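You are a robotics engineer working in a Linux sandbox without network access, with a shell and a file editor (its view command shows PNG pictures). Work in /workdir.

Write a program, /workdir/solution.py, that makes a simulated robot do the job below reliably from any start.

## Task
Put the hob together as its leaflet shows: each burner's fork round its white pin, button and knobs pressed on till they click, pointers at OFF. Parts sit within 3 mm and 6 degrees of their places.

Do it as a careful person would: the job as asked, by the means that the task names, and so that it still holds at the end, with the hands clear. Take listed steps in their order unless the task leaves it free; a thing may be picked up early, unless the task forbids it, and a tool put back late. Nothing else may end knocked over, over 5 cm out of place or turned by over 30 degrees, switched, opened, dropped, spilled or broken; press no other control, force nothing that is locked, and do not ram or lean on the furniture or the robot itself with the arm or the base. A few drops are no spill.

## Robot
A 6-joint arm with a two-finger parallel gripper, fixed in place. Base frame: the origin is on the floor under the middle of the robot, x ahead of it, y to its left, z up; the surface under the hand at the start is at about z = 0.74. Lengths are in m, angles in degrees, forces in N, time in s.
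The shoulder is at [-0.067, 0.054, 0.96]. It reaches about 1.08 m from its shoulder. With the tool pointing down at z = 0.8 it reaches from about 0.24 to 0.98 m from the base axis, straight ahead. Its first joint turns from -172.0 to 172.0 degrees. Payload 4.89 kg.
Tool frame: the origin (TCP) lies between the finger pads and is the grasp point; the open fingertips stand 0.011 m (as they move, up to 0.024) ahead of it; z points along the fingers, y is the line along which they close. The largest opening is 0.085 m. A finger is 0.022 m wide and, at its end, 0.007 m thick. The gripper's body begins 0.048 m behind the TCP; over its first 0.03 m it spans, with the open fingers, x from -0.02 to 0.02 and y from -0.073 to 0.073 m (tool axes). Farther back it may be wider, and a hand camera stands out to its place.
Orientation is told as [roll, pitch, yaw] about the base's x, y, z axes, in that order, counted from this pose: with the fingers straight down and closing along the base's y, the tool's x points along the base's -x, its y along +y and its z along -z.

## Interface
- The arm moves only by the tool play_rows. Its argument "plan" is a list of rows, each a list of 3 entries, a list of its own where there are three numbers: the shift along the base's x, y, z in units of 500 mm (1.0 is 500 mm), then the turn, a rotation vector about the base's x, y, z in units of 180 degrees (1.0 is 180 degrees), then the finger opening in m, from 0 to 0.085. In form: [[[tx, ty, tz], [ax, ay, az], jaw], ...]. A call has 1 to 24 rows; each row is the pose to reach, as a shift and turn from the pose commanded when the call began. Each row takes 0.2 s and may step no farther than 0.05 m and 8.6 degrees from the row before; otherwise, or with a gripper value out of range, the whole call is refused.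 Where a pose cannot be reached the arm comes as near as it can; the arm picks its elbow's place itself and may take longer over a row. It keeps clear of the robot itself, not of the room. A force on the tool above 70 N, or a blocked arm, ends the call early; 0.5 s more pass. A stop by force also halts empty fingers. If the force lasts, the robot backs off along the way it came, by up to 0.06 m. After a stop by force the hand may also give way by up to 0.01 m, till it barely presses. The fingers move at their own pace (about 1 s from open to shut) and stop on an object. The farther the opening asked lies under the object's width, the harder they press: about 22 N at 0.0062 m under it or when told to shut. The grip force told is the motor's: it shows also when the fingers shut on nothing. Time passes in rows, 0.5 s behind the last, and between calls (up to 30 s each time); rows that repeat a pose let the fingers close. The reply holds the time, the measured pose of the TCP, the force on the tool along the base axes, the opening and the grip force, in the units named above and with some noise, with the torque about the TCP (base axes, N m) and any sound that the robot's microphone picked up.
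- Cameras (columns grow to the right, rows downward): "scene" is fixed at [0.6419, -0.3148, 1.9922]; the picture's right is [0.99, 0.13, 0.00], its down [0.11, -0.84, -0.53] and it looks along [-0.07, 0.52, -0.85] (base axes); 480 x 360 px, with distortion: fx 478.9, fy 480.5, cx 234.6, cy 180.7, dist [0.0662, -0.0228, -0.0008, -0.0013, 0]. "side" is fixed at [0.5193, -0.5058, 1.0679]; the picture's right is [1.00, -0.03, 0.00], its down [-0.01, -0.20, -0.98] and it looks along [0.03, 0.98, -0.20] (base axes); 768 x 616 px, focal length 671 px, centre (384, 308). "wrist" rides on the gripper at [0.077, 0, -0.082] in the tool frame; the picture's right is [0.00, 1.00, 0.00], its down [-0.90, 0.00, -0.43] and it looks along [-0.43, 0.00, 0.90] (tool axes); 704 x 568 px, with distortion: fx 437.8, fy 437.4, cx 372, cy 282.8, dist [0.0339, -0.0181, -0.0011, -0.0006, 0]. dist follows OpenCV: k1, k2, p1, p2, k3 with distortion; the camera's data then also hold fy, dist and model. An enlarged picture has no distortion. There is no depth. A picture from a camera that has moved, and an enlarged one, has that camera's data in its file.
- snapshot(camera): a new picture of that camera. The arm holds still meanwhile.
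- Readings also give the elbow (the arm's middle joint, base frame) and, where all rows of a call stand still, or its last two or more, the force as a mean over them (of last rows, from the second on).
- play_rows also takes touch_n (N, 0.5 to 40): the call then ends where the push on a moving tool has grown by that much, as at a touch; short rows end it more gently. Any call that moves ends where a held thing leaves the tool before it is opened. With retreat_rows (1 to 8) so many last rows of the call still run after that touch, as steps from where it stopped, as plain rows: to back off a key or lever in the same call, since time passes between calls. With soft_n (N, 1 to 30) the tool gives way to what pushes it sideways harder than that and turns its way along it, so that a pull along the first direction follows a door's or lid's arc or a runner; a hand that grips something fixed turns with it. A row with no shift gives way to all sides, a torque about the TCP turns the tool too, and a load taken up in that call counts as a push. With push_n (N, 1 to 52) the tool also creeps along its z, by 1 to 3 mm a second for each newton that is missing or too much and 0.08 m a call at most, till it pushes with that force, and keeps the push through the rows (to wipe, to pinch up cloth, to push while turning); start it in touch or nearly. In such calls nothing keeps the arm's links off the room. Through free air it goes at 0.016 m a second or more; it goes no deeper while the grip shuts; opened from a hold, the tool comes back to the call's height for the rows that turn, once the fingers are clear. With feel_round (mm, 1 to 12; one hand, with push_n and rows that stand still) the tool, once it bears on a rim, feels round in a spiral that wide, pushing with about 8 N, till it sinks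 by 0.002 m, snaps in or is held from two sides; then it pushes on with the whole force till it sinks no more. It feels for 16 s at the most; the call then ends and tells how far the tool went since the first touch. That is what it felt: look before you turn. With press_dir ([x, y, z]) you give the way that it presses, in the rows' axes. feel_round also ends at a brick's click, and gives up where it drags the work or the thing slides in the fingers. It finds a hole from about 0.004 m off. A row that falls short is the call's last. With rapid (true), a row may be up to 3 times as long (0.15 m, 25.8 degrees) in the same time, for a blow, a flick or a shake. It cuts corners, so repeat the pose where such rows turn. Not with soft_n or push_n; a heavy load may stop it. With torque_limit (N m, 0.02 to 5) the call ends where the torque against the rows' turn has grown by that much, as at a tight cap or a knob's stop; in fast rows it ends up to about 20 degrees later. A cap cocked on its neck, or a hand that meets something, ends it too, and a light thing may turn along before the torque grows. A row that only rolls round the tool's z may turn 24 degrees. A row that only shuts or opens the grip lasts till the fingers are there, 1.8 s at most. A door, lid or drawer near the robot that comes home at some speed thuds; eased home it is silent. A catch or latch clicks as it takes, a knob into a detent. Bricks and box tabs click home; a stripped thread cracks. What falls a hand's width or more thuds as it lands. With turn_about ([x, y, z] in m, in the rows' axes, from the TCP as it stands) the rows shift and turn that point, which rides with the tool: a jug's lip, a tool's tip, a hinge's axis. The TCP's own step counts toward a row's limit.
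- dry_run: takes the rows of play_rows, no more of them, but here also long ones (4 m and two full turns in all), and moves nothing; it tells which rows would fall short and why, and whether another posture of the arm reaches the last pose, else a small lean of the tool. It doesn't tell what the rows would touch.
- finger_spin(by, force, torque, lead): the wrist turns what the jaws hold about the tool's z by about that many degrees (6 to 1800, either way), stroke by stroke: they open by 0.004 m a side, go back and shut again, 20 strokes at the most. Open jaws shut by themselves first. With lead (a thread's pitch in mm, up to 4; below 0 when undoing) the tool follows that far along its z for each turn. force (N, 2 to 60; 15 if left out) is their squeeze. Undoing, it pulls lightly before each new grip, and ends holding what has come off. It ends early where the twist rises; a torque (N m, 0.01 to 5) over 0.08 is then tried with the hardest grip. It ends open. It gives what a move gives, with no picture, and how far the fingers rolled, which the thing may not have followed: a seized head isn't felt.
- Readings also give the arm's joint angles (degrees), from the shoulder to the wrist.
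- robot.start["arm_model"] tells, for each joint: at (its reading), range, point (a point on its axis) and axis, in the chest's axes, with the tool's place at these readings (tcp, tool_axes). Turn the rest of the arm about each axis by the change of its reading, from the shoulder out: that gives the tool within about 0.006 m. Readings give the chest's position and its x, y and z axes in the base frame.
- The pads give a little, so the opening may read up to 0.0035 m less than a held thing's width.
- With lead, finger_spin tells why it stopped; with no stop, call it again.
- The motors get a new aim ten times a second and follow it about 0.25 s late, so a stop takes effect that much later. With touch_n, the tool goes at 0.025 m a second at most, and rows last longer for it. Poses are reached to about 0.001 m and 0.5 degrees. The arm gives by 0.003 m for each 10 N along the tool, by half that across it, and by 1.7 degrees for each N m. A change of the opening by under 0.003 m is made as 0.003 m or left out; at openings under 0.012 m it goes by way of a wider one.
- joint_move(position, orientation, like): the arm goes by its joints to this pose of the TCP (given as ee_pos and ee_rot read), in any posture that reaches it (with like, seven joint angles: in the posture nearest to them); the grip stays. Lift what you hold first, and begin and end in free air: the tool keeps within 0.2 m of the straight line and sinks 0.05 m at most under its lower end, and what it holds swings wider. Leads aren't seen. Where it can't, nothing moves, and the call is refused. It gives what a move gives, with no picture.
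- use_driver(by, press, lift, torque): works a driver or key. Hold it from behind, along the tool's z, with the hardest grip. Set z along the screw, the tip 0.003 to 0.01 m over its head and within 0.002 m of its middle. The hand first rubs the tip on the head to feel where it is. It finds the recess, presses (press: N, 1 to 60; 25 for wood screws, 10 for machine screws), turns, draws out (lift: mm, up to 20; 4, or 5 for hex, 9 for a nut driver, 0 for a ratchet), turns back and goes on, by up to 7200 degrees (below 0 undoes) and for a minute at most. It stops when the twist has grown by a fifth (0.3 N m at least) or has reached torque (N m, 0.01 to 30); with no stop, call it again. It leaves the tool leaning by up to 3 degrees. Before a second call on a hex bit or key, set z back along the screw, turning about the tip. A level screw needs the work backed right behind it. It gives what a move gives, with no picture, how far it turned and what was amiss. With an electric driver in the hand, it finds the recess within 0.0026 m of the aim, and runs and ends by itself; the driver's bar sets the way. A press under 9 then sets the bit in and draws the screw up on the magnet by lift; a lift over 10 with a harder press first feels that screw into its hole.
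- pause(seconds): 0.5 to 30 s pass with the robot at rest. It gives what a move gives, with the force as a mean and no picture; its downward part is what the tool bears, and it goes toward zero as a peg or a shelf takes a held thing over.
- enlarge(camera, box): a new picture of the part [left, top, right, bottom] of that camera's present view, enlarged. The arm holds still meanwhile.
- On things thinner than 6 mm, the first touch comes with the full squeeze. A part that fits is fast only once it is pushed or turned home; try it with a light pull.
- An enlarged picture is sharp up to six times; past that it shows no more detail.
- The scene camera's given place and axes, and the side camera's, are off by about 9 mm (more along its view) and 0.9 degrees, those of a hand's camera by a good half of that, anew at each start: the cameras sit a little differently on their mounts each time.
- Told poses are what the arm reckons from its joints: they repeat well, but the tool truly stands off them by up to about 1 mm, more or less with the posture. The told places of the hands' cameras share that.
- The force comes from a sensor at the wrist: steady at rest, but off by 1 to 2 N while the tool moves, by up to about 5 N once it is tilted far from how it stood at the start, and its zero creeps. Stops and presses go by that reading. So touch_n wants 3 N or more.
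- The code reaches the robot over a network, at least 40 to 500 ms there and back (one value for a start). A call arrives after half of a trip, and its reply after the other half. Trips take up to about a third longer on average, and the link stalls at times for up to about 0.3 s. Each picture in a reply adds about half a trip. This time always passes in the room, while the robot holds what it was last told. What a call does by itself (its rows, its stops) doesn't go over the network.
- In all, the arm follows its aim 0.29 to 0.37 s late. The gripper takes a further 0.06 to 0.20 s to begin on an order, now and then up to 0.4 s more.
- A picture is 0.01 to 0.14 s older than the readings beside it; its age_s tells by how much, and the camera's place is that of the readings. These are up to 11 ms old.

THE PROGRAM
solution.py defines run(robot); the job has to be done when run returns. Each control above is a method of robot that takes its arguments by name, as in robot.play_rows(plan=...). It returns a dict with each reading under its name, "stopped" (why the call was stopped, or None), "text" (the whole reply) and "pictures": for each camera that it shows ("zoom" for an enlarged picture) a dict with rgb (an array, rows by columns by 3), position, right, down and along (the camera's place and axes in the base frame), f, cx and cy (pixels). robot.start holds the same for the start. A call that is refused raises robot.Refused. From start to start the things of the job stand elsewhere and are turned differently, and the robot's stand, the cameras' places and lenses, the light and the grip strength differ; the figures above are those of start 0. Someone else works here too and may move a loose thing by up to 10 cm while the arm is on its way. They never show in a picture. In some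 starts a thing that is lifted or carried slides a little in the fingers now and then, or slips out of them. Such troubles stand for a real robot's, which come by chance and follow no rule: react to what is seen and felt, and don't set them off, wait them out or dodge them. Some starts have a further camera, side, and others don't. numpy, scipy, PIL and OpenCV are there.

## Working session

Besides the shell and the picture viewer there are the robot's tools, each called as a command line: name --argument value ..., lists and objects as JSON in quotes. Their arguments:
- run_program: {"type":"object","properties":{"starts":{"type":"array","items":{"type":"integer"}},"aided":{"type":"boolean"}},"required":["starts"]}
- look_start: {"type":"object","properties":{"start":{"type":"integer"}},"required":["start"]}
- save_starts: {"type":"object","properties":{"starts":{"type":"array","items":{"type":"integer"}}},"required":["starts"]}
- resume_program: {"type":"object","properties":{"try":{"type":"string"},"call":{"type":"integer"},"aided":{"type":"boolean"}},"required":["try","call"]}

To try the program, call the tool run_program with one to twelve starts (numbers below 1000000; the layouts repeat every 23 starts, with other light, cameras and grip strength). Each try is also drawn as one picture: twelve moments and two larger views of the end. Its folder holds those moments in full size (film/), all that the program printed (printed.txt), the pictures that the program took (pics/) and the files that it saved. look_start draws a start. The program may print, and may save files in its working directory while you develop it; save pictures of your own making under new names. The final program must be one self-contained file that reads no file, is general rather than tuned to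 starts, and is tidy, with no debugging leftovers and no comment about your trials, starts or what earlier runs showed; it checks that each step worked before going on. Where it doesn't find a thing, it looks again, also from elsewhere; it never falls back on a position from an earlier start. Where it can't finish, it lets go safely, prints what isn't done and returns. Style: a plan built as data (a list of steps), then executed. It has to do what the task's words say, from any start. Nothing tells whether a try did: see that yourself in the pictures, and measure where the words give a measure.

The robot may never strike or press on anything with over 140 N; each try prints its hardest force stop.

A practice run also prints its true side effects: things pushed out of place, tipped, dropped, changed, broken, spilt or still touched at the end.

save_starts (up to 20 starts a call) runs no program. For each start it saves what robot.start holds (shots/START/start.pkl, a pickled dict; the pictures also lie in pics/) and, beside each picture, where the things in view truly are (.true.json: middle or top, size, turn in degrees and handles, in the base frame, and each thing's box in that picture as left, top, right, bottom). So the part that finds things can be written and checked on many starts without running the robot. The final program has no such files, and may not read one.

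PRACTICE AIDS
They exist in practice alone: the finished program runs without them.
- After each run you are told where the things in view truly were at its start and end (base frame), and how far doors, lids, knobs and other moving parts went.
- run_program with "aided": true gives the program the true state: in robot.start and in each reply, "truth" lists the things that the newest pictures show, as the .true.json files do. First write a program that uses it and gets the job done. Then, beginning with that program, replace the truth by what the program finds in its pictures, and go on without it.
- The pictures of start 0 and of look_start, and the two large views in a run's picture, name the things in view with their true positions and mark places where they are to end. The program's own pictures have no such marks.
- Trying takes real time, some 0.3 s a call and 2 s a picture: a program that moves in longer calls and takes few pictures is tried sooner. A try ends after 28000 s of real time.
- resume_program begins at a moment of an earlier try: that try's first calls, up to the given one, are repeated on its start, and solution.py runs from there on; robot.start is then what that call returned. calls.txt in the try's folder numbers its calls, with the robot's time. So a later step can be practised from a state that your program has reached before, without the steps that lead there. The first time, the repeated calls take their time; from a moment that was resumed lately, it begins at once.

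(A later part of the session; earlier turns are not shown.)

```bash
cd /workdir; cat dev/p3_vision.py dev/p4_find.py
```

```text
# ------------------------------------------------------------------ vision

class View:
    """One picture with its camera; `pose` has the columns right, down, along."""

    def __init__(self, picture):
        self.rgb = picture["rgb"].astype(np.float32)
        self.focal = np.array([picture["f"], picture.get("fy", picture["f"])], float)
        self.centre = np.array([picture["cx"], picture["cy"]], float)
        self.dist = np.array(picture.get("dist", np.zeros(5)), float)
        axes = np.array([picture["right"], picture["down"], picture["along"]], float).T
        self.told = frame(picture["position"], Rotation.from_matrix(axes).as_matrix())
        self.pose = self.told
        self.joints = None
        self.hand = None
        self.hidden = np.zeros(self.rgb.shape[:2], np.uint8)

    def project(self, points):
        q = (np.asarray(points) - self.pose[:3, 3]) @ self.pose[:3, :3]
        depth = np.maximum(q[..., 2], 0.005)
        x, y = q[..., 0] / depth, q[..., 1] / depth
        k1, k2, p1, p2, k3 = self.dist
        r = np.minimum(x * x + y * y, 1.6)
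        gain = 1 + r * (k1 + r * (k2 + r * k3))
        bent = np.stack([x * gain + 2 * p1 * x * y + p2 * (r + 2 * x * x),
                         y * gain + 2 * p2 * x * y + p1 * (r + 2 * y * y)], -1)
        return bent * self.focal + self.centre

    def ground(self, pixel, z):
        """The point at height z that a pixel shows."""
        matrix = np.array([[self.focal[0], 0, self.centre[0]], [0, self.focal[1], self.centre[1]], [0, 0, 1]])
        flat = cv2.undistortPoints(np.array(pixel, float).reshape(1, 1, 2), matrix, self.dist).ravel()
        ray = self.pose[:3, :3] @ np.r_[flat, 1]
        return self.pose[:3, 3] + ray * (z - self.pose[2, 3]) / min(ray[2], -0.02)

    def scale(self, point):
        """Pixels per metre at a point."""
        return self.focal[0] / max((point - self.pose[:3, 3]) @ self.pose[:3, 2], 0.02)

    def shows(self, pixels, margin=3):
        rows, cols = self.hidden.shape
        inside = ((pixels >= margin) & (pixels < np.array([cols, rows]) - 1 - margin)).all(-1)
        return inside & (lookup(self.hidden, pixels) == 0)

    def silhouette(self, solids, pose=np.eye(4)):
        mask = np.zeros(self.hidden.shape, np.uint8)
        for solid in solids:
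            fill_hull(mask, self.project(apply(pose, solid)))
        return mask

    def sample(self, pixels, image=None):
        pixels = np.asarray(pixels, np.float32)
        grid = pixels if pixels.ndim == 3 else pixels[None]
        values = cv2.remap(self.rgb if image is None else image, grid[..., 0], grid[..., 1],
                           cv2.INTER_LINEAR, borderMode=cv2.BORDER_REPLICATE)
        return values if pixels.ndim == 3 else values[0]


def lookup(mask, pixels):
    at = np.rint(np.clip(pixels, 0, np.array(mask.shape[::-1]) - 1)).astype(int)
    return mask[at[..., 1], at[..., 0]]


def fill_hull(mask, pixels):
    fixed = np.rint(np.clip(pixels, -4000, 4000) * 16).astype(np.int32)
    cv2.fillConvexPoly(mask, cv2.convexHull(fixed), 1, cv2.LINE_8, 4)


def outline(view, solids, pose, spacing):
    """Model points on the outline of a union of convex solids, with outward normals."""
    mask = view.silhouette(solids, pose)
    points, normals = [], []
    for solid in solids:
        pixels = view.project(apply(pose, solid))
        hull = cv2.convexHull(np.clip(pixels, -4000, 4000).astype(np.float32), returnPoints=False).ravel()
        following = np.roll(hull, -1)
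        sides = pixels[following] - pixels[hull]
        lengths = np.linalg.norm(sides, axis=1) + 1e-9
        ends = np.cumsum(lengths)
        count = int(np.clip(ends[-1] / spacing, 4, 200))
        along = (np.arange(count) + 0.5) * ends[-1] / count
        side = np.minimum(np.searchsorted(ends, along), len(hull) - 1)
        share = (1 - (ends[side] - along) / lengths[side])[:, None]
        points.append(solid[hull[side]] * (1 - share) + solid[following[side]] * share)
        normals.append(np.c_[sides[side, 1], -sides[side, 0]] / lengths[side, None])
    points, normals = np.vstack(points), np.vstack(normals)
    pixels = view.project(apply(pose, points))
    free = (lookup(mask, pixels + 2.0 * normals) == 0) & (lookup(mask, pixels + 4.0 * normals) == 0)
    return points[free], normals[free]


def model_edges(view, shape, pose):
    """Visible model points, their outward normals and the colour step expected across them."""
    groups = []
    if shape.outlined:
        spacing = max(2.0, shape.spacing * view.scale(pose[:3, 3]))
        groups.append((*outline(view, shape.solids, pose, spacing), shape.step))
    for points, tangents, step in shape.marks:
        along = view.project(apply(pose, points + 0.01 * tangents)) - view.project(apply(pose, points))
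        along /= np.linalg.norm(along, axis=1)[:, None] + 1e-12
        groups.append((points, np.c_[-along[:, 1], along[:, 0]], step))
    points = np.vstack([g[0] for g in groups])
    normals = np.vstack([g[1] for g in groups])
    steps = np.vstack([np.tile(g[2], (len(g[0]), 1)) for g in groups])
    seen = view.shows(view.project(apply(pose, points)))
    return points[seen], normals[seen], steps[seen], float(seen.mean()) if len(seen) else 0.0


def find_edges(view, pixels, normals, steps, reach):
    """The strongest colour step within `reach` pixels along each normal, and its strength.

    A step of all zeros stands for a change of colour of any kind."""
    offsets = np.arange(-np.ceil(reach) - 1.5, np.ceil(reach) + 1.6, 0.5)
    across = np.c_[-normals[:, 1], normals[:, 0]]
    line = pixels[:, None] + offsets[None, :, None] * normals[:, None]
    profile = sum(view.sample(line + k * across[:, None]) for k in (-1, 0, 1)) / 3
    change = profile[:, 4:] - profile[:, :-4]
    offsets = offsets[2:-2]
    strength = np.where(steps.any(1)[:, None], np.einsum("nkc,nc->nk", change, steps),
                        np.linalg.norm(change, axis=2) / 1.5)
    peak = (strength[:, 1:-1] >= strength[:, :-2]) & (strength[:, 1:-1] >= strength[:, 2:])
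    merit = peak * np.maximum(strength[:, 1:-1], 0) * np.exp(-0.7 * (offsets[1:-1] / reach) ** 2)
    best, row = merit.argmax(1) + 1, np.arange(len(pixels))
    a, b, c = strength[row, best - 1], strength[row, best], strength[row, best + 1]
    offset = offsets[best] + 0.25 * np.clip((a - c) / np.minimum(a - 2 * b + c, -1e-6), -1, 1)
    return pixels + offset[:, None] * normals, np.where(merit.max(1) > 0, b, 0.0)


MIN_EDGE = 5.0


class Match:
    """A shape's edges in one picture, each paired with the picture's edge within `reach` mm of it."""

    def __init__(self, view, shape, pose, reach):
        points, normals, steps, self.seen = model_edges(view, shape, pose)
        scale = view.scale(pose[:3, 3]) * MM
        reach = max(reach * scale, 1.5)
        found, strength = np.zeros((0, 2)), np.zeros(0)
        if len(points):
            found, strength = find_edges(view, view.project(apply(pose, points)), normals, steps, reach)
        good = strength > MIN_EDGE
        self.view, self.sought = view, len(points)
        self.points, self.normals, self.found = points[good], normals[good], found[good]
        self.trust = np.clip(strength[good] / np.median(strength[good]), 0.1, 1.0) if good.any() else np.zeros(0)
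        self.noise, self.tolerance = max(0.35, reach / 4), max(0.8, 0.35 * scale)

    def misses(self, pose):
        """Pixels between the model's edges and the picture's."""
        return ((self.view.project(apply(pose, self.points)) - self.found) * self.normals).sum(1)

    def keep_agreeing(self, pose):
        agree = np.abs(self.misses(pose)) < self.tolerance
        self.points, self.normals, self.found = self.points[agree], self.normals[agree], self.found[agree]
        return int(agree.sum())


@dataclass
class Fit:
    pose: np.ndarray
    score: float = 0.0      # the share of the visible edges that agree with the pictures
    seen: float = 0.0       # the share of the edges that are visible
    matches: list = None


def fit_shape(views, shape, guess, slack, reaches, about=None):
    """Refine a pose from the edges in pictures.

    `slack` holds the spread allowed (mm, degrees) along and about the axes of `about`, by default
    the shape's own; `reaches` are the search distances in mm, from coarse to fine."""
    spread = np.r_[np.array(slack[:3]) * MM, np.radians(slack[3:])]
    about = guess if about is None else about
    rest = inverse(about) @ guess

    def misses(y):
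        moved = about @ twist(y * spread) @ rest
        return np.concatenate([match.misses(moved) for match in matches])

    x, pose = np.zeros(6), guess
    for reach in (*reaches, reaches[-1]):
        matches = [Match(view, shape, pose, reach) for view in views]
        seen = float(np.mean([match.seen for match in matches]))
        trust = np.concatenate([match.trust for match in matches])
        if len(trust) < 10:
            return Fit(pose, 0.0, seen)
        noise = np.concatenate([np.full(len(match.trust), match.noise) for match in matches])
        miss = misses(x)
        slopes = np.stack([(misses(x + 1e-3 * e) - miss) / 1e-3 for e in np.eye(6)], 1)
        for _ in range(5):
            weight = trust / noise ** 2 / (1 + (miss / noise) ** 2) ** 1.5 / 3
            normal = slopes.T @ (slopes * weight[:, None]) + np.eye(6)
            x = x - np.linalg.solve(normal, slopes.T @ (weight * miss) + x)
            miss = misses(x)
        pose = about @ twist(x * spread) @ rest
    score = sum(match.keep_agreeing(pose) for match in matches) / sum(match.sought for match in matches)
    return Fit(pose, score, seen, matches)


def best_fit(fits):
    return max(fits, key=lambda fit: fit.score)


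def top_view(view, centre, half, pitch, image=None):
    """The picture laid flat on the level of `centre`; also where it is valid, and each cell's place."""
    steps = np.arange(-half, half + pitch / 2, pitch)
    x, y = np.meshgrid(steps, steps)
    places = np.stack([x, y, 0 * x], -1) + centre
    pixels = view.project(places)
    ahead = (places - view.pose[:3, 3]) @ view.pose[:3, 2] > 0.03
    return view.sample(pixels, image), view.shows(pixels) & ahead, places


def hob_template(yaw, pitch):
    """Brightness of the hob's top and of the table round it, centred on the hob's origin."""
    steps = np.arange(-0.21, 0.21 + pitch / 2, pitch) / MM
    x, y = np.moveaxis(np.stack(np.meshgrid(steps, steps), -1) @ turn("z", yaw)[:2, :2], -1, 0)
    shade = np.where((abs(x) < HOB_X[1]) & (y > HOB_Y[0]) & (y < HOB_Y[1]), 1.0, 0.55)
    for at, r in DISCS:
        shade[np.hypot(x - at, y) < r] = 0.2
    for at in SOCKETS:
        shade[np.hypot(x - at[0], y - at[1]) < 9.5] = 0.2
    return cv2.GaussianBlur(shade.astype(np.float32), (0, 0), 1.0)


def spot_hob(view, centre, half, pitch):
    """The likeliest pose of the hob within `half` of a point, and how well it matches."""
    red = np.ascontiguousarray(view.rgb[..., 0])
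    flat, valid, places = top_view(view, np.r_[centre[:2], TABLE_Z + HOB_HEIGHT], half + 0.21, pitch, red)
    if valid.sum() < 100:
        return None, 0.0
    flat[~valid] = np.median(flat[valid])
    flat += np.random.default_rng(0).normal(0, 3, flat.shape).astype(np.float32)

    def match(yaw):
        template = hob_template(yaw, pitch)
        _, score, _, (col, row) = cv2.minMaxLoc(cv2.matchTemplate(flat, template, cv2.TM_CCOEFF_NORMED))
        middle = (len(template) - 1) // 2
        return score, yaw, tuple(places[row + middle, col + middle])

    rough = max(match(yaw) for yaw in range(0, 360, 6))[1]
    score, yaw, at = max(match(rough + d) for d in range(-4, 5))
    return upright(at, yaw), score


def colour_masks(view):
    """Where the picture is dark, brass, red or table, judged against the table's own brightness."""
    rgb = cv2.GaussianBlur(view.rgb, (0, 0), 0.8) + 2
    r, g, b = np.moveaxis(rgb, -1, 0)
    table = (r < 0.96 * g) & (b < 0.92 * g) & (b > 0.45 * g) & (g > 45)
    if table.mean() > 0.02:
        r, b = r * 0.86 / np.median((r / g)[table]), b * 0.73 / np.median((b / g)[table])
    small = (rgb.shape[1] // 8, rgb.shape[0] // 8)
    light, share = (cv2.GaussianBlur(cv2.resize(a, small, interpolation=cv2.INTER_AREA), (0, 0), 8)
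                    for a in (g * table, table.astype(np.float32)))
    usual = np.median(g[table]) if table.mean() > 0.02 else 0.75 * np.percentile(g, 75)
    level = g / cv2.resize((light + 0.02 * usual) / (share + 0.02), rgb.shape[1::-1])
    green = (r < 0.94 * g) & (b > 0.45 * g)
    return {"dark": ((level < 0.62) & ~green & (r < 1.4 * g) & (b > 0.55 * g)) | ((level < 0.24) & (r < 1.8 * g)),
            "brass": (b < 0.52 * g) & (r > 0.95 * g) & (r < 2.1 * g),
            "red": r > 2.1 * g,
            "table": green & (level > 0.24)}


def ring_kernel(rings, pitch, size):
    steps = np.arange(-size, size + 1) * pitch / MM
    radius = np.hypot(*np.meshgrid(steps, steps))
    kernel = sum(((radius >= a) & (radius <= b)).astype(np.float32) for a, b in rings)
    return kernel / kernel.sum()


def patches(view, masks, kind, level, centre, half, least=0.42):
    """Places on a level where the kind's patch of colour shows, best first."""
    pitch = 2 * MM
    z, inside, outside = kind.patch
    flat, valid, places = top_view(view, np.r_[centre[:2], level + z * MM], half, pitch,
                                   masks[kind.colour].astype(np.float32))
    flat[~valid] = 0.3
    size = int(outside[-1][1] * MM / pitch) + 1
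    match = cv2.filter2D(flat, -1, ring_kernel(inside, pitch, size) - ring_kernel(outside, pitch, size))
    peaks = np.argwhere((match >= cv2.dilate(match, np.ones((15, 15), np.uint8))) & (match > least))
    found = []
    for row, col in sorted(peaks, key=lambda at: -match[tuple(at)]):
        at = places[row, col] - UP * z * MM
        if all(np.linalg.norm(at - other) > 0.015 for other in found):
            found.append(at)
    return found[:8]


def find_turn(views, kind, pose):
    """Turn a pose about its own axis to where the fork, pointer or arms show."""
    inside, beside, weights = kind.probes

    def shade(points, yaw):
        places = apply(pose @ spun(yaw), points * MM)
        return np.mean([view.sample(view.project(places)) @ weights for view in views])

    return pose @ spun(max(np.arange(0, kind.period, 3), key=lambda yaw: shade(inside, yaw) - shade(beside, yaw)))


FLAT = (6, 6, 0.4, 0.2, 0.2, 8)
FREE = (5, 5, 5, 8, 8, 8)


def fit_part(views, kind, guess, slack):
    """Fit a part of unknown turn near a guessed place."""
    fit = fit_shape(views, kind.hub, guess, slack, (5, 3, 1.5))
    if fit.score < 0.25:
        return fit
    start = find_turn(views, kind, fit.pose) if kind.period else fit.pose
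    return fit_shape(views, kind.shape, start, slack, (2.5, 1.5, 0.8))


def census(view, level):
    """The parts that lie flat on the table in a picture, as (kind, fit)."""
    masks = colour_masks(view)
    height = view.pose[2, 3] - level
    centre, half = view.ground(view.centre, level), min(1.15 * height + 0.05, 0.6)
    rated = []
    for kind in KINDS:
        for at in patches(view, masks, kind, level, centre, half):
            around = view.project(at + circle(kind.radius + 0.012, kind.height / 2))
            shown = view.shows(around)
            if shown.mean() < 0.4 or lookup(masks["table"], around[shown]).mean() < 0.3:
                continue
            fit = fit_part([view], kind, upright(at), FLAT)
            if fit.score > 0.55 and fit.seen > 0.5:
                rated.append((fit.score + 0.2 * (kind is LARGE_BASE), kind, fit))
    found = []
    for _, kind, fit in sorted(rated, key=lambda entry: -entry[0]):
        if all(flat_distance(fit.pose, f.pose) > 0.6 * min(kind.radius + k.radius, 0.04) for k, f in found):
            found.append((kind, fit))
    return found


BINS = 8


def edge_maps(view, radius):
    """For each of BINS directions, whether an edge across it lies within `radius` pixels."""
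    smooth = cv2.GaussianBlur(view.rgb, (0, 0), 1.0)
    dx, dy = (cv2.Sobel(smooth, cv2.CV_32F, a, 1 - a) for a in (1, 0))
    edges = (cv2.Canny(dx.astype(np.int16), dy.astype(np.int16), 14, 28, L2gradient=True) > 0) & (view.hidden == 0)
    angle = np.degrees(np.arctan2(2 * (dx * dy).sum(2), (dx * dx - dy * dy).sum(2))) / 2
    disc = cv2.getStructuringElement(cv2.MORPH_ELLIPSE, (2 * radius + 1,) * 2)
    return [cv2.dilate((edges & (abs(wrap(angle - k * 180 / BINS, 180)) < 20)).astype(np.uint8), disc)
            for k in range(BINS)]


def attitudes(most_lean, step):
    """Rotations that spread a part's axis evenly over all directions up to a lean."""
    rotations = []
    for tip in np.arange(0, most_lean + 1, step):
        for way in np.linspace(0, 360, max(1, round(360 * np.sin(np.radians(tip)) / step)), endpoint=False):
            rotations.append(turn("z", way) @ turn("y", tip))
    return rotations


def search(views, kind, middle, half, depth, most_lean):
    """Likely poses of a part, however it lies, whose centre is in a box round `middle`; best first.

    The pictures' edges vote in a grid of space, and the part's edges are slid through that grid."""
    pitch = 2.5 * MM
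    size = (2 * np.array([half, half, depth]) / pitch).astype(int) + 1
    rim = int(np.hypot(kind.radius, kind.height / 2) / pitch) + 2
    cells = np.stack(np.meshgrid(*[np.arange(-rim, n + rim, dtype=np.float32) for n in size], indexing="ij"), -1)
    corner = middle - (half, half, depth)
    votes = []
    for view in views:
        pixels = view.project(corner + cells * pitch)
        votes.append([lookup(edges, pixels) for edges in edge_maps(view, round(1.6 * MM * view.scale(middle)))])
    rated = []
    for rotation in attitudes(most_lean, 15 if kind.radius < 0.04 else 8):
        pose = frame(middle - rotation @ kind.centre, rotation)
        total, count = np.zeros(size, np.uint8), 1
        for view, vote in zip(views, votes):
            points, normals, _, _ = model_edges(view, kind.hub, pose)
            chosen = np.unique(np.linspace(0, len(points) - 1, min(len(points), 60)).astype(int))
            offsets = np.rint((points[chosen] - kind.centre) @ rotation.T / pitch).astype(int) + rim
            bins = np.rint(np.arctan2(normals[chosen, 1], normals[chosen, 0]) / np.pi * BINS).astype(int) % BINS
            for (x, y, z), k in zip(offsets, bins):
                total += vote[k][x:x + size[0], y:y + size[1], z:z + size[2]]
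            count += len(chosen)
        for _ in range(3):
            cell = np.array(np.unravel_index(total.argmax(), size))
            rated.append((total.max() / count, frame(corner + cell * pitch - rotation @ kind.centre, rotation)))
            total[tuple(slice(max(0, c - 4), c + 5) for c in cell)] = 0
    poses = []
    for _, pose in sorted(rated, key=lambda entry: -entry[0]):
        if sum(np.linalg.norm(apply(pose, kind.centre) - apply(p, kind.centre)) < 0.008 for p in poses) < 5:
            poses.append(pose)
    return poses[:24]
```

```bash
cd /workdir; cat dev/p5_arm.py dev/p6_scene.py
```

```text
# --------------------------------------------------------------------- arm

TOOL_DOWN = np.diag([-1.0, 1.0, -1.0])
JOINTS = [0, 1, 3, 4, 5, 6]


class Trouble(Exception):
    """An attempt went wrong."""


class Dropped(Trouble):
    """The held part has left the fingers."""


def tool_pose(position, yaw, tilt=0.0):
    """Fingers down, camera behind them as seen along `yaw`; `tilt` swings the fingers forward."""
    return frame(position, turn("z", yaw) @ turn("y", -tilt) @ TOOL_DOWN)


def tool_yaw(pose):
    return heading(pose[:3, 1]) - 90


def rotation_vector(matrix):
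    return Rotation.from_matrix(matrix).as_rotvec()


class Chain:
    """The arm's kinematics; joint angles are in radians."""

    def __init__(self, start):
        model = start["arm_model"]
        chest = frame(start["chest position"], np.array(start["chest axes"]).T)
        self.at = np.radians(model["at"])[JOINTS]
        self.limits = np.radians(model["range"])[JOINTS]
        self.points = apply(chest, model["point"])[JOINTS]
        axes = np.array(model["axis"])[JOINTS] @ chest[:3, :3].T
        self.axes = axes / np.linalg.norm(axes, axis=1)[:, None]
        self.tool = chest @ frame(model["tcp"], Rotation.from_matrix(np.array(model["tool_axes"]).T).as_matrix())
        self.foot = self.points[0] * (1, 1, 0)

    def forward(self, joints):
        """The tool's pose, and the point and axis of each joint."""
        moved, points, axes = np.eye(4), [], []
        for point, axis, angle in zip(self.points, self.axes, joints - self.at):
            points.append(moved[:3, :3] @ point + moved[:3, 3])
            axes.append(moved[:3, :3] @ axis)
            rotation = cv2.Rodrigues(axis * angle)[0]
            moved = moved @ frame(point - rotation @ point, rotation)
        return moved @ self.tool, np.array(points), np.array(axes)

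    def solve(self, pose, seed=None):
        """Joint angles for a pose, or None if it isn't reached with room to spare."""
        if seed is None:
            bearing = heading(pose[:3, 3] - self.foot) - 10
            seed = np.radians([bearing, 30, 80, 110, 90, wrap(bearing - tool_yaw(pose))])
        joints = seed.copy()
        for _ in range(30):
            tool, points, axes = self.forward(joints)
            miss = np.r_[pose[:3, 3] - tool[:3, 3], cv2.Rodrigues(pose[:3, :3] @ tool[:3, :3].T)[0].ravel()]
            if np.abs(miss).max() < 1e-4:
                break
            slopes = np.vstack([np.cross(axes, tool[:3, 3] - points).T, axes.T])
            step = np.linalg.solve(slopes.T @ slopes + 1e-5 * np.eye(6), slopes.T @ miss)
            joints = joints + step * min(1.0, 0.35 / np.abs(step).max())
        else:
            return None
        room = np.degrees(np.minimum(joints - self.limits[:, 0], self.limits[:, 1] - joints))
        return joints if room.min() > 2 and room[2] > 8 else None

    def strain(self, pose):
        """How awkward a pose is: 0 is easy, infinity is out of reach."""
        joints = self.solve(pose)
        if joints is None:
            return np.inf
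        elbow, wrist = np.degrees(joints[[2, 5]])
        if not 17 < elbow < 145 or abs(wrist) > 167:
            return np.inf
        return max(0.0, 32 - elbow) / 15 + (wrist / 150) ** 2


class Arm:
    """Moves and pictures in the calibrated frame; the robot's own readings are called `told`."""

    def __init__(self, robot):
        self.robot = robot
        self.chain = Chain(robot.start)
        self.mount, self.offsets = np.zeros(6), np.zeros(6)
        self.jaw = FULLY_OPEN
        self.least_opening = -1.0       # below this the fingers have lost what they held
        self.clicked = False
        self.read(robot.start)
        self.camera = inverse(self.told) @ View(robot.start["pictures"]["wrist"]).told

    def read(self, reply):
        rotation = Rotation.from_euler("xyz", reply["ee_rot"], degrees=True).as_matrix()
        self.told = frame(reply["ee_pos"], rotation @ TOOL_DOWN)
        self.joints = np.radians(reply["joint angles"])[JOINTS]
        self.opening = reply["gripper_width"]
        self.force = np.array(reply.get("mean force", reply["force"]), float)  # DEV
        for sound in re.findall("snap|click|pop", str(reply.get("heard", ""))):
            self.clicked = sound != "pop"
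        return reply

    def correction(self, joints):
        """What turns a told pose into the true one at these joint angles."""
        return self.chain.forward(joints + self.offsets)[0] @ inverse(self.chain.forward(joints)[0])

    @property
    def pose(self):
        return self.correction(self.joints) @ self.told

    def place_view(self, view):
        view.pose = self.correction(view.joints) @ view.told @ twist(self.mount)

    def look(self):
        """A wrist picture, with the gripper marked as hiding what is behind it."""
        view = View(self.robot.snapshot(camera="wrist")["pictures"]["wrist"])
        self.told = view.told @ inverse(self.camera)
        view.joints, view.hand = self.joints, self.pose
        self.place_view(view)
        view.hidden = view.silhouette(gripper_solids(self.opening, 1.2), view.hand)
        return view

    def play(self, poses, **options):
        """Go through true poses, a row each. Returns why the arm stopped early, or None."""
        joints, aims = self.joints, []
        for pose in poses:
            solved = self.chain.solve(pose, joints)
            joints = joints if solved is None else solved
            aims.append(inverse(self.correction(joints)) @ pose)
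        origin = self.told
        while aims:
            batch, aims = aims[:20], aims[20:]
            rows = [[((aim[:3, 3] - origin[:3, 3]) / 0.5).tolist(),
                     (rotation_vector(aim[:3, :3] @ origin[:3, :3].T) / np.pi).tolist(), float(self.jaw)] for aim in batch]
            reply = self.read(self.robot.play_rows(plan=rows, **options))
            if "left the tool" in reply["text"] or self.opening < self.least_opening:
                raise Dropped("the part left the fingers")
            if "out of reach" in reply["text"]:
                raise Trouble("the arm fell short")
            if reply["stopped"]:
                return reply["stopped"]
            origin = batch[-1]
        return None

    def path(self, target, speed, bow=0.0):
        """Poses from here to the target, easing in and out; `bow` bends the way towards the robot."""
        start = self.pose
        end_joints = self.chain.solve(target)
        yaws = [tool_yaw(start), tool_yaw(target)]
        for k, joints in enumerate((self.joints, self.joints if end_joints is None else end_joints)):
            about = np.degrees(joints[0] - joints[5])
            yaws[k] = about + wrap(yaws[k] - about)
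        leans = [turn("z", -yaw) @ pose[:3, :3] for yaw, pose in zip(yaws, (start, target))]
        swing = rotation_vector(leans[1] @ leans[0].T)
        shift = target[:3, 3] - start[:3, 3]
        rows = max((np.linalg.norm(shift) + 2 * bow) / speed,
                   (abs(yaws[1] - yaws[0]) + np.degrees(np.linalg.norm(swing))) / 7.5)
        count = int(np.ceil(rows)) + (2 if rows > 1.5 else 1)
        pace = np.minimum(np.minimum(np.arange(1, count + 1), np.arange(count, 0, -1)), 3.0)
        poses = []
        for share in np.cumsum(pace) / pace.sum():
            at = start[:3, 3] + share * shift
            at = at - bow * np.sin(np.pi * share) * direction(heading(at - self.chain.foot))
            rotation = turn("z", yaws[0] + share * (yaws[1] - yaws[0])) @ cv2.Rodrigues(swing * share)[0] @ leans[0]
            poses.append(frame(at, rotation))
        return poses

    def reaches(self, poses):
        joints = self.joints
        for pose in poses:
            joints = self.chain.solve(pose, joints)
            if joints is None:
                return False
        return True

    def move(self, target, speed=0.035):
        """A move through free air."""
        ways = (self.path(target, speed, bow) for bow in (0.0, 0.04, 0.08, 0.14, 0.2))
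        poses = next((way for way in ways if self.reaches(way[:-1])), None) or self.path(target, speed)
        if self.play(poses):
            raise Trouble("the arm met something")

    def probe(self, target, force, **options):
        """Go slowly towards the target; True if a touch ended the move."""
        return self.play(self.path(target, 0.005), touch_n=force, **options) is not None

    def set_jaw(self, opening):
        self.jaw = float(np.clip(opening, 0.0, FULLY_OPEN))
        self.read(self.robot.play_rows(plan=[[[0, 0, 0], [0, 0, 0], self.jaw]] * 2))

    def calibrate(self, matches, hob):
        """Find the camera's mount, the joints' offsets and the hob's pose from the hob's edges in pictures."""
        spread = np.r_[[5 * MM] * 3, np.radians([0.6] * 3), np.radians([0.3] * 5)]
        joints = matches[0].view.joints
        tool = self.chain.forward(joints)[0][:3, 3]

        def adopt(x):
            self.mount, self.offsets = x[:6] * spread[:6], np.r_[x[6:11] * spread[6:], 0.0]
            for match in matches:
                self.place_view(match.view)
            return upright(hob[:3, 3] + x[11:14] * MM, heading(hob[:3, 0]) + x[14])

        def misses(x):
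            pose = adopt(x)
            drift = apply(self.correction(joints), tool) - tool
            priors = [x[:11], drift / MM, [(pose[2, 3] - TABLE_Z - HOB_HEIGHT) / (2 * MM)]]
            return np.concatenate([match.misses(pose) for match in matches] + priors)

        start = np.r_[np.r_[self.mount, self.offsets[:5]] / spread, np.zeros(4)]
        return adopt(least_squares(misses, start, max_nfev=25).x)


# ------------------------------------------------------------------- scene

@dataclass(eq=False)
class Part:
    kind: Kind
    pose: np.ndarray

    @property
    def centre(self):
        return apply(self.pose, self.kind.centre)

    def hide(self, view):
        """Mark what the part covers in a picture."""
        view.hidden = view.hidden | cv2.dilate(view.silhouette(self.kind.shape.solids, self.pose), np.ones((5, 5)))

    def pillars(self):
        """Upright cylinders that enclose the part: x, y, radius, top."""
        kind = self.kind
        rows = [(*self.centre[:2], kind.radius, apply(self.pose, kind.points)[:, 2].max())]
        if kind in (SMALL_BASE, LARGE_BASE):
            x, y, z = apply(self.pose, (kind.radius + 0.007, 0, 0.0165))
            rows.append((x, y, 0.009, z))
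        return rows


def like(pose, other, kind):
    """Of the poses in which a part looks the same, the one turned most like `other`."""
    difference = heading(pose[:3, :3].T @ other[:3, 0])
    return pose @ spun(difference - wrap(difference, kind.period) if kind.period else difference)


class Scene:
    """What is known to stand where."""

    def __init__(self, foot, hob):
        self.hob = hob
        self.loose = []         # parts
        self.fitted = []        # steps
        self.spots = []         # parts as they lay on the table before they were picked up
        self.table = hob[2, 3] - HOB_HEIGHT
        middle = apply(hob, HOB_BODY.mean(0))
        bearing = heading(middle - foot)
        # The bench frame: on the table under the hob, with x leading away from the robot to the leaflet.
        self.bench = upright(np.r_[middle[:2], self.table], bearing + wrap(heading(hob[:3, 0]) - bearing, 90))
        self.leaflet_foot = apply(inverse(self.bench) @ hob, HOB_BODY)[:, 0].max()

    def on_hob(self, point, margin=0.0):
        x, y, _ = apply(inverse(self.hob), point) / MM
        return abs(x) < HOB_X[1] + margin / MM and HOB_Y[0] - margin / MM < y < HOB_Y[1] + margin / MM

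    def lies_flat(self, part):
        return lean(part.pose) < 4 and abs(part.pose[2, 3] - self.table) < 0.003

    def seated(self, step):
        return Part(step.kind, step.place(self.hob))

    def parts(self):
        return self.loose + [self.seated(step) for step in self.fitted]

    def above(self, step):
        """The fitted steps that rest on, or reach over, a step's part."""
        return [other for other in PLAN[PLAN.index(step) + 1:] if other in self.fitted and other.seat[:2] == step.seat[:2]]

    def pillars(self, skip=None):
        """Everything but the hob's body as upright cylinders."""
        posts = [(*apply(self.hob, np.r_[at, 0] * MM)[:2], r * MM, self.hob[2, 3] + h * MM) for at, r, h in POSTS]
        return np.array(posts + [row for part in self.parts() if part is not skip for row in part.pillars()])

    def ceiling(self):
        """The height above which there is nothing but the leaflet."""
        return self.pillars()[:, 3].max()

    def clearance(self, points, pillars):
        """The least distance of the points from the hob's body and the pillars; 0 if they touch the table."""
        if points[:, 2].min() < self.table + 0.001:
            return 0.0
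        aside = np.linalg.norm(points[:, None, :2] - pillars[:, :2], axis=2) - pillars[:, 2]
        above = points[:, 2, None] - pillars[:, 3]
        local = apply(inverse(self.hob), points)
        outside = np.maximum(HOB_BODY.min(0) - local, local - HOB_BODY.max(0))
        return min(np.hypot(np.maximum(aside, 0), np.maximum(above, 0)).min(),
                   np.linalg.norm(np.maximum(outside, 0), axis=1).min())

    def leaflet_clearance(self, points):
        """The least distance from the room behind the hob in which the leaflet leans."""
        depth, side, height = apply(inverse(self.bench), points).T
        return np.max([(self.leaflet_foot - depth) * 0.92 + height * 0.39, np.abs(side) - 0.27, height - 0.28], 0).min()

    def update(self, view):
        """Take in the parts that a picture shows on the table, and forget those that have gone from it."""
        view = copy.copy(view)
        view.hidden = view.hidden | view.silhouette([HOB_BODY], self.hob)
        for part in self.parts():
            if not self.lies_flat(part):
                part.hide(view)
        seen = []
        for kind, fit in census(view, self.table):
            known = [part for part in self.loose if part.kind is kind and flat_distance(part.pose, fit.pose) < 0.015]
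            if known and self.lies_flat(known[0]):
                known[0].pose = like(fit.pose, known[0].pose, kind)
            if not self.on_hob(fit.pose[:3, 3]):
                seen.append(known[0] if known else Part(kind, fit.pose))
        kept = []
        for part in self.loose:
            rim = view.project(apply(part.pose, circle(part.kind.radius + 0.004, part.kind.height / 2)))
            replaced = any(flat_distance(part.pose, other.pose) < 0.015 for other in seen)
            if part not in seen and not (self.lies_flat(part) and (replaced or view.shows(rim).mean() > 0.9)):
                kept.append(part)
        self.loose = []
        for part in seen + kept:
            if part.kind in self.missing():
                self.loose.append(part)

    def missing(self):
        """The kinds of which a part is neither fitted nor known to lie somewhere."""
        return [kind for kind in KINDS
                if sum(thing.kind is kind for thing in self.loose + self.fitted) < sum(step.kind is kind for step in PLAN)]

    def free_spot(self, kind):
        """The roomiest of the places from which a part of about this size was taken."""
        pillars = self.pillars()

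        def merit(spot):
            room = np.min(np.linalg.norm(pillars[:, :2] - spot.centre[:2], axis=1) - pillars[:, 2]) - kind.radius
            return min(room, 0.04) - 10 * max(0.0, kind.radius - spot.kind.radius - 0.007) + 0.002 * (spot.kind is kind)

        return upright(max(self.spots, key=merit).pose[:3, 3] * (1, 1, 0) + UP * self.table)
```

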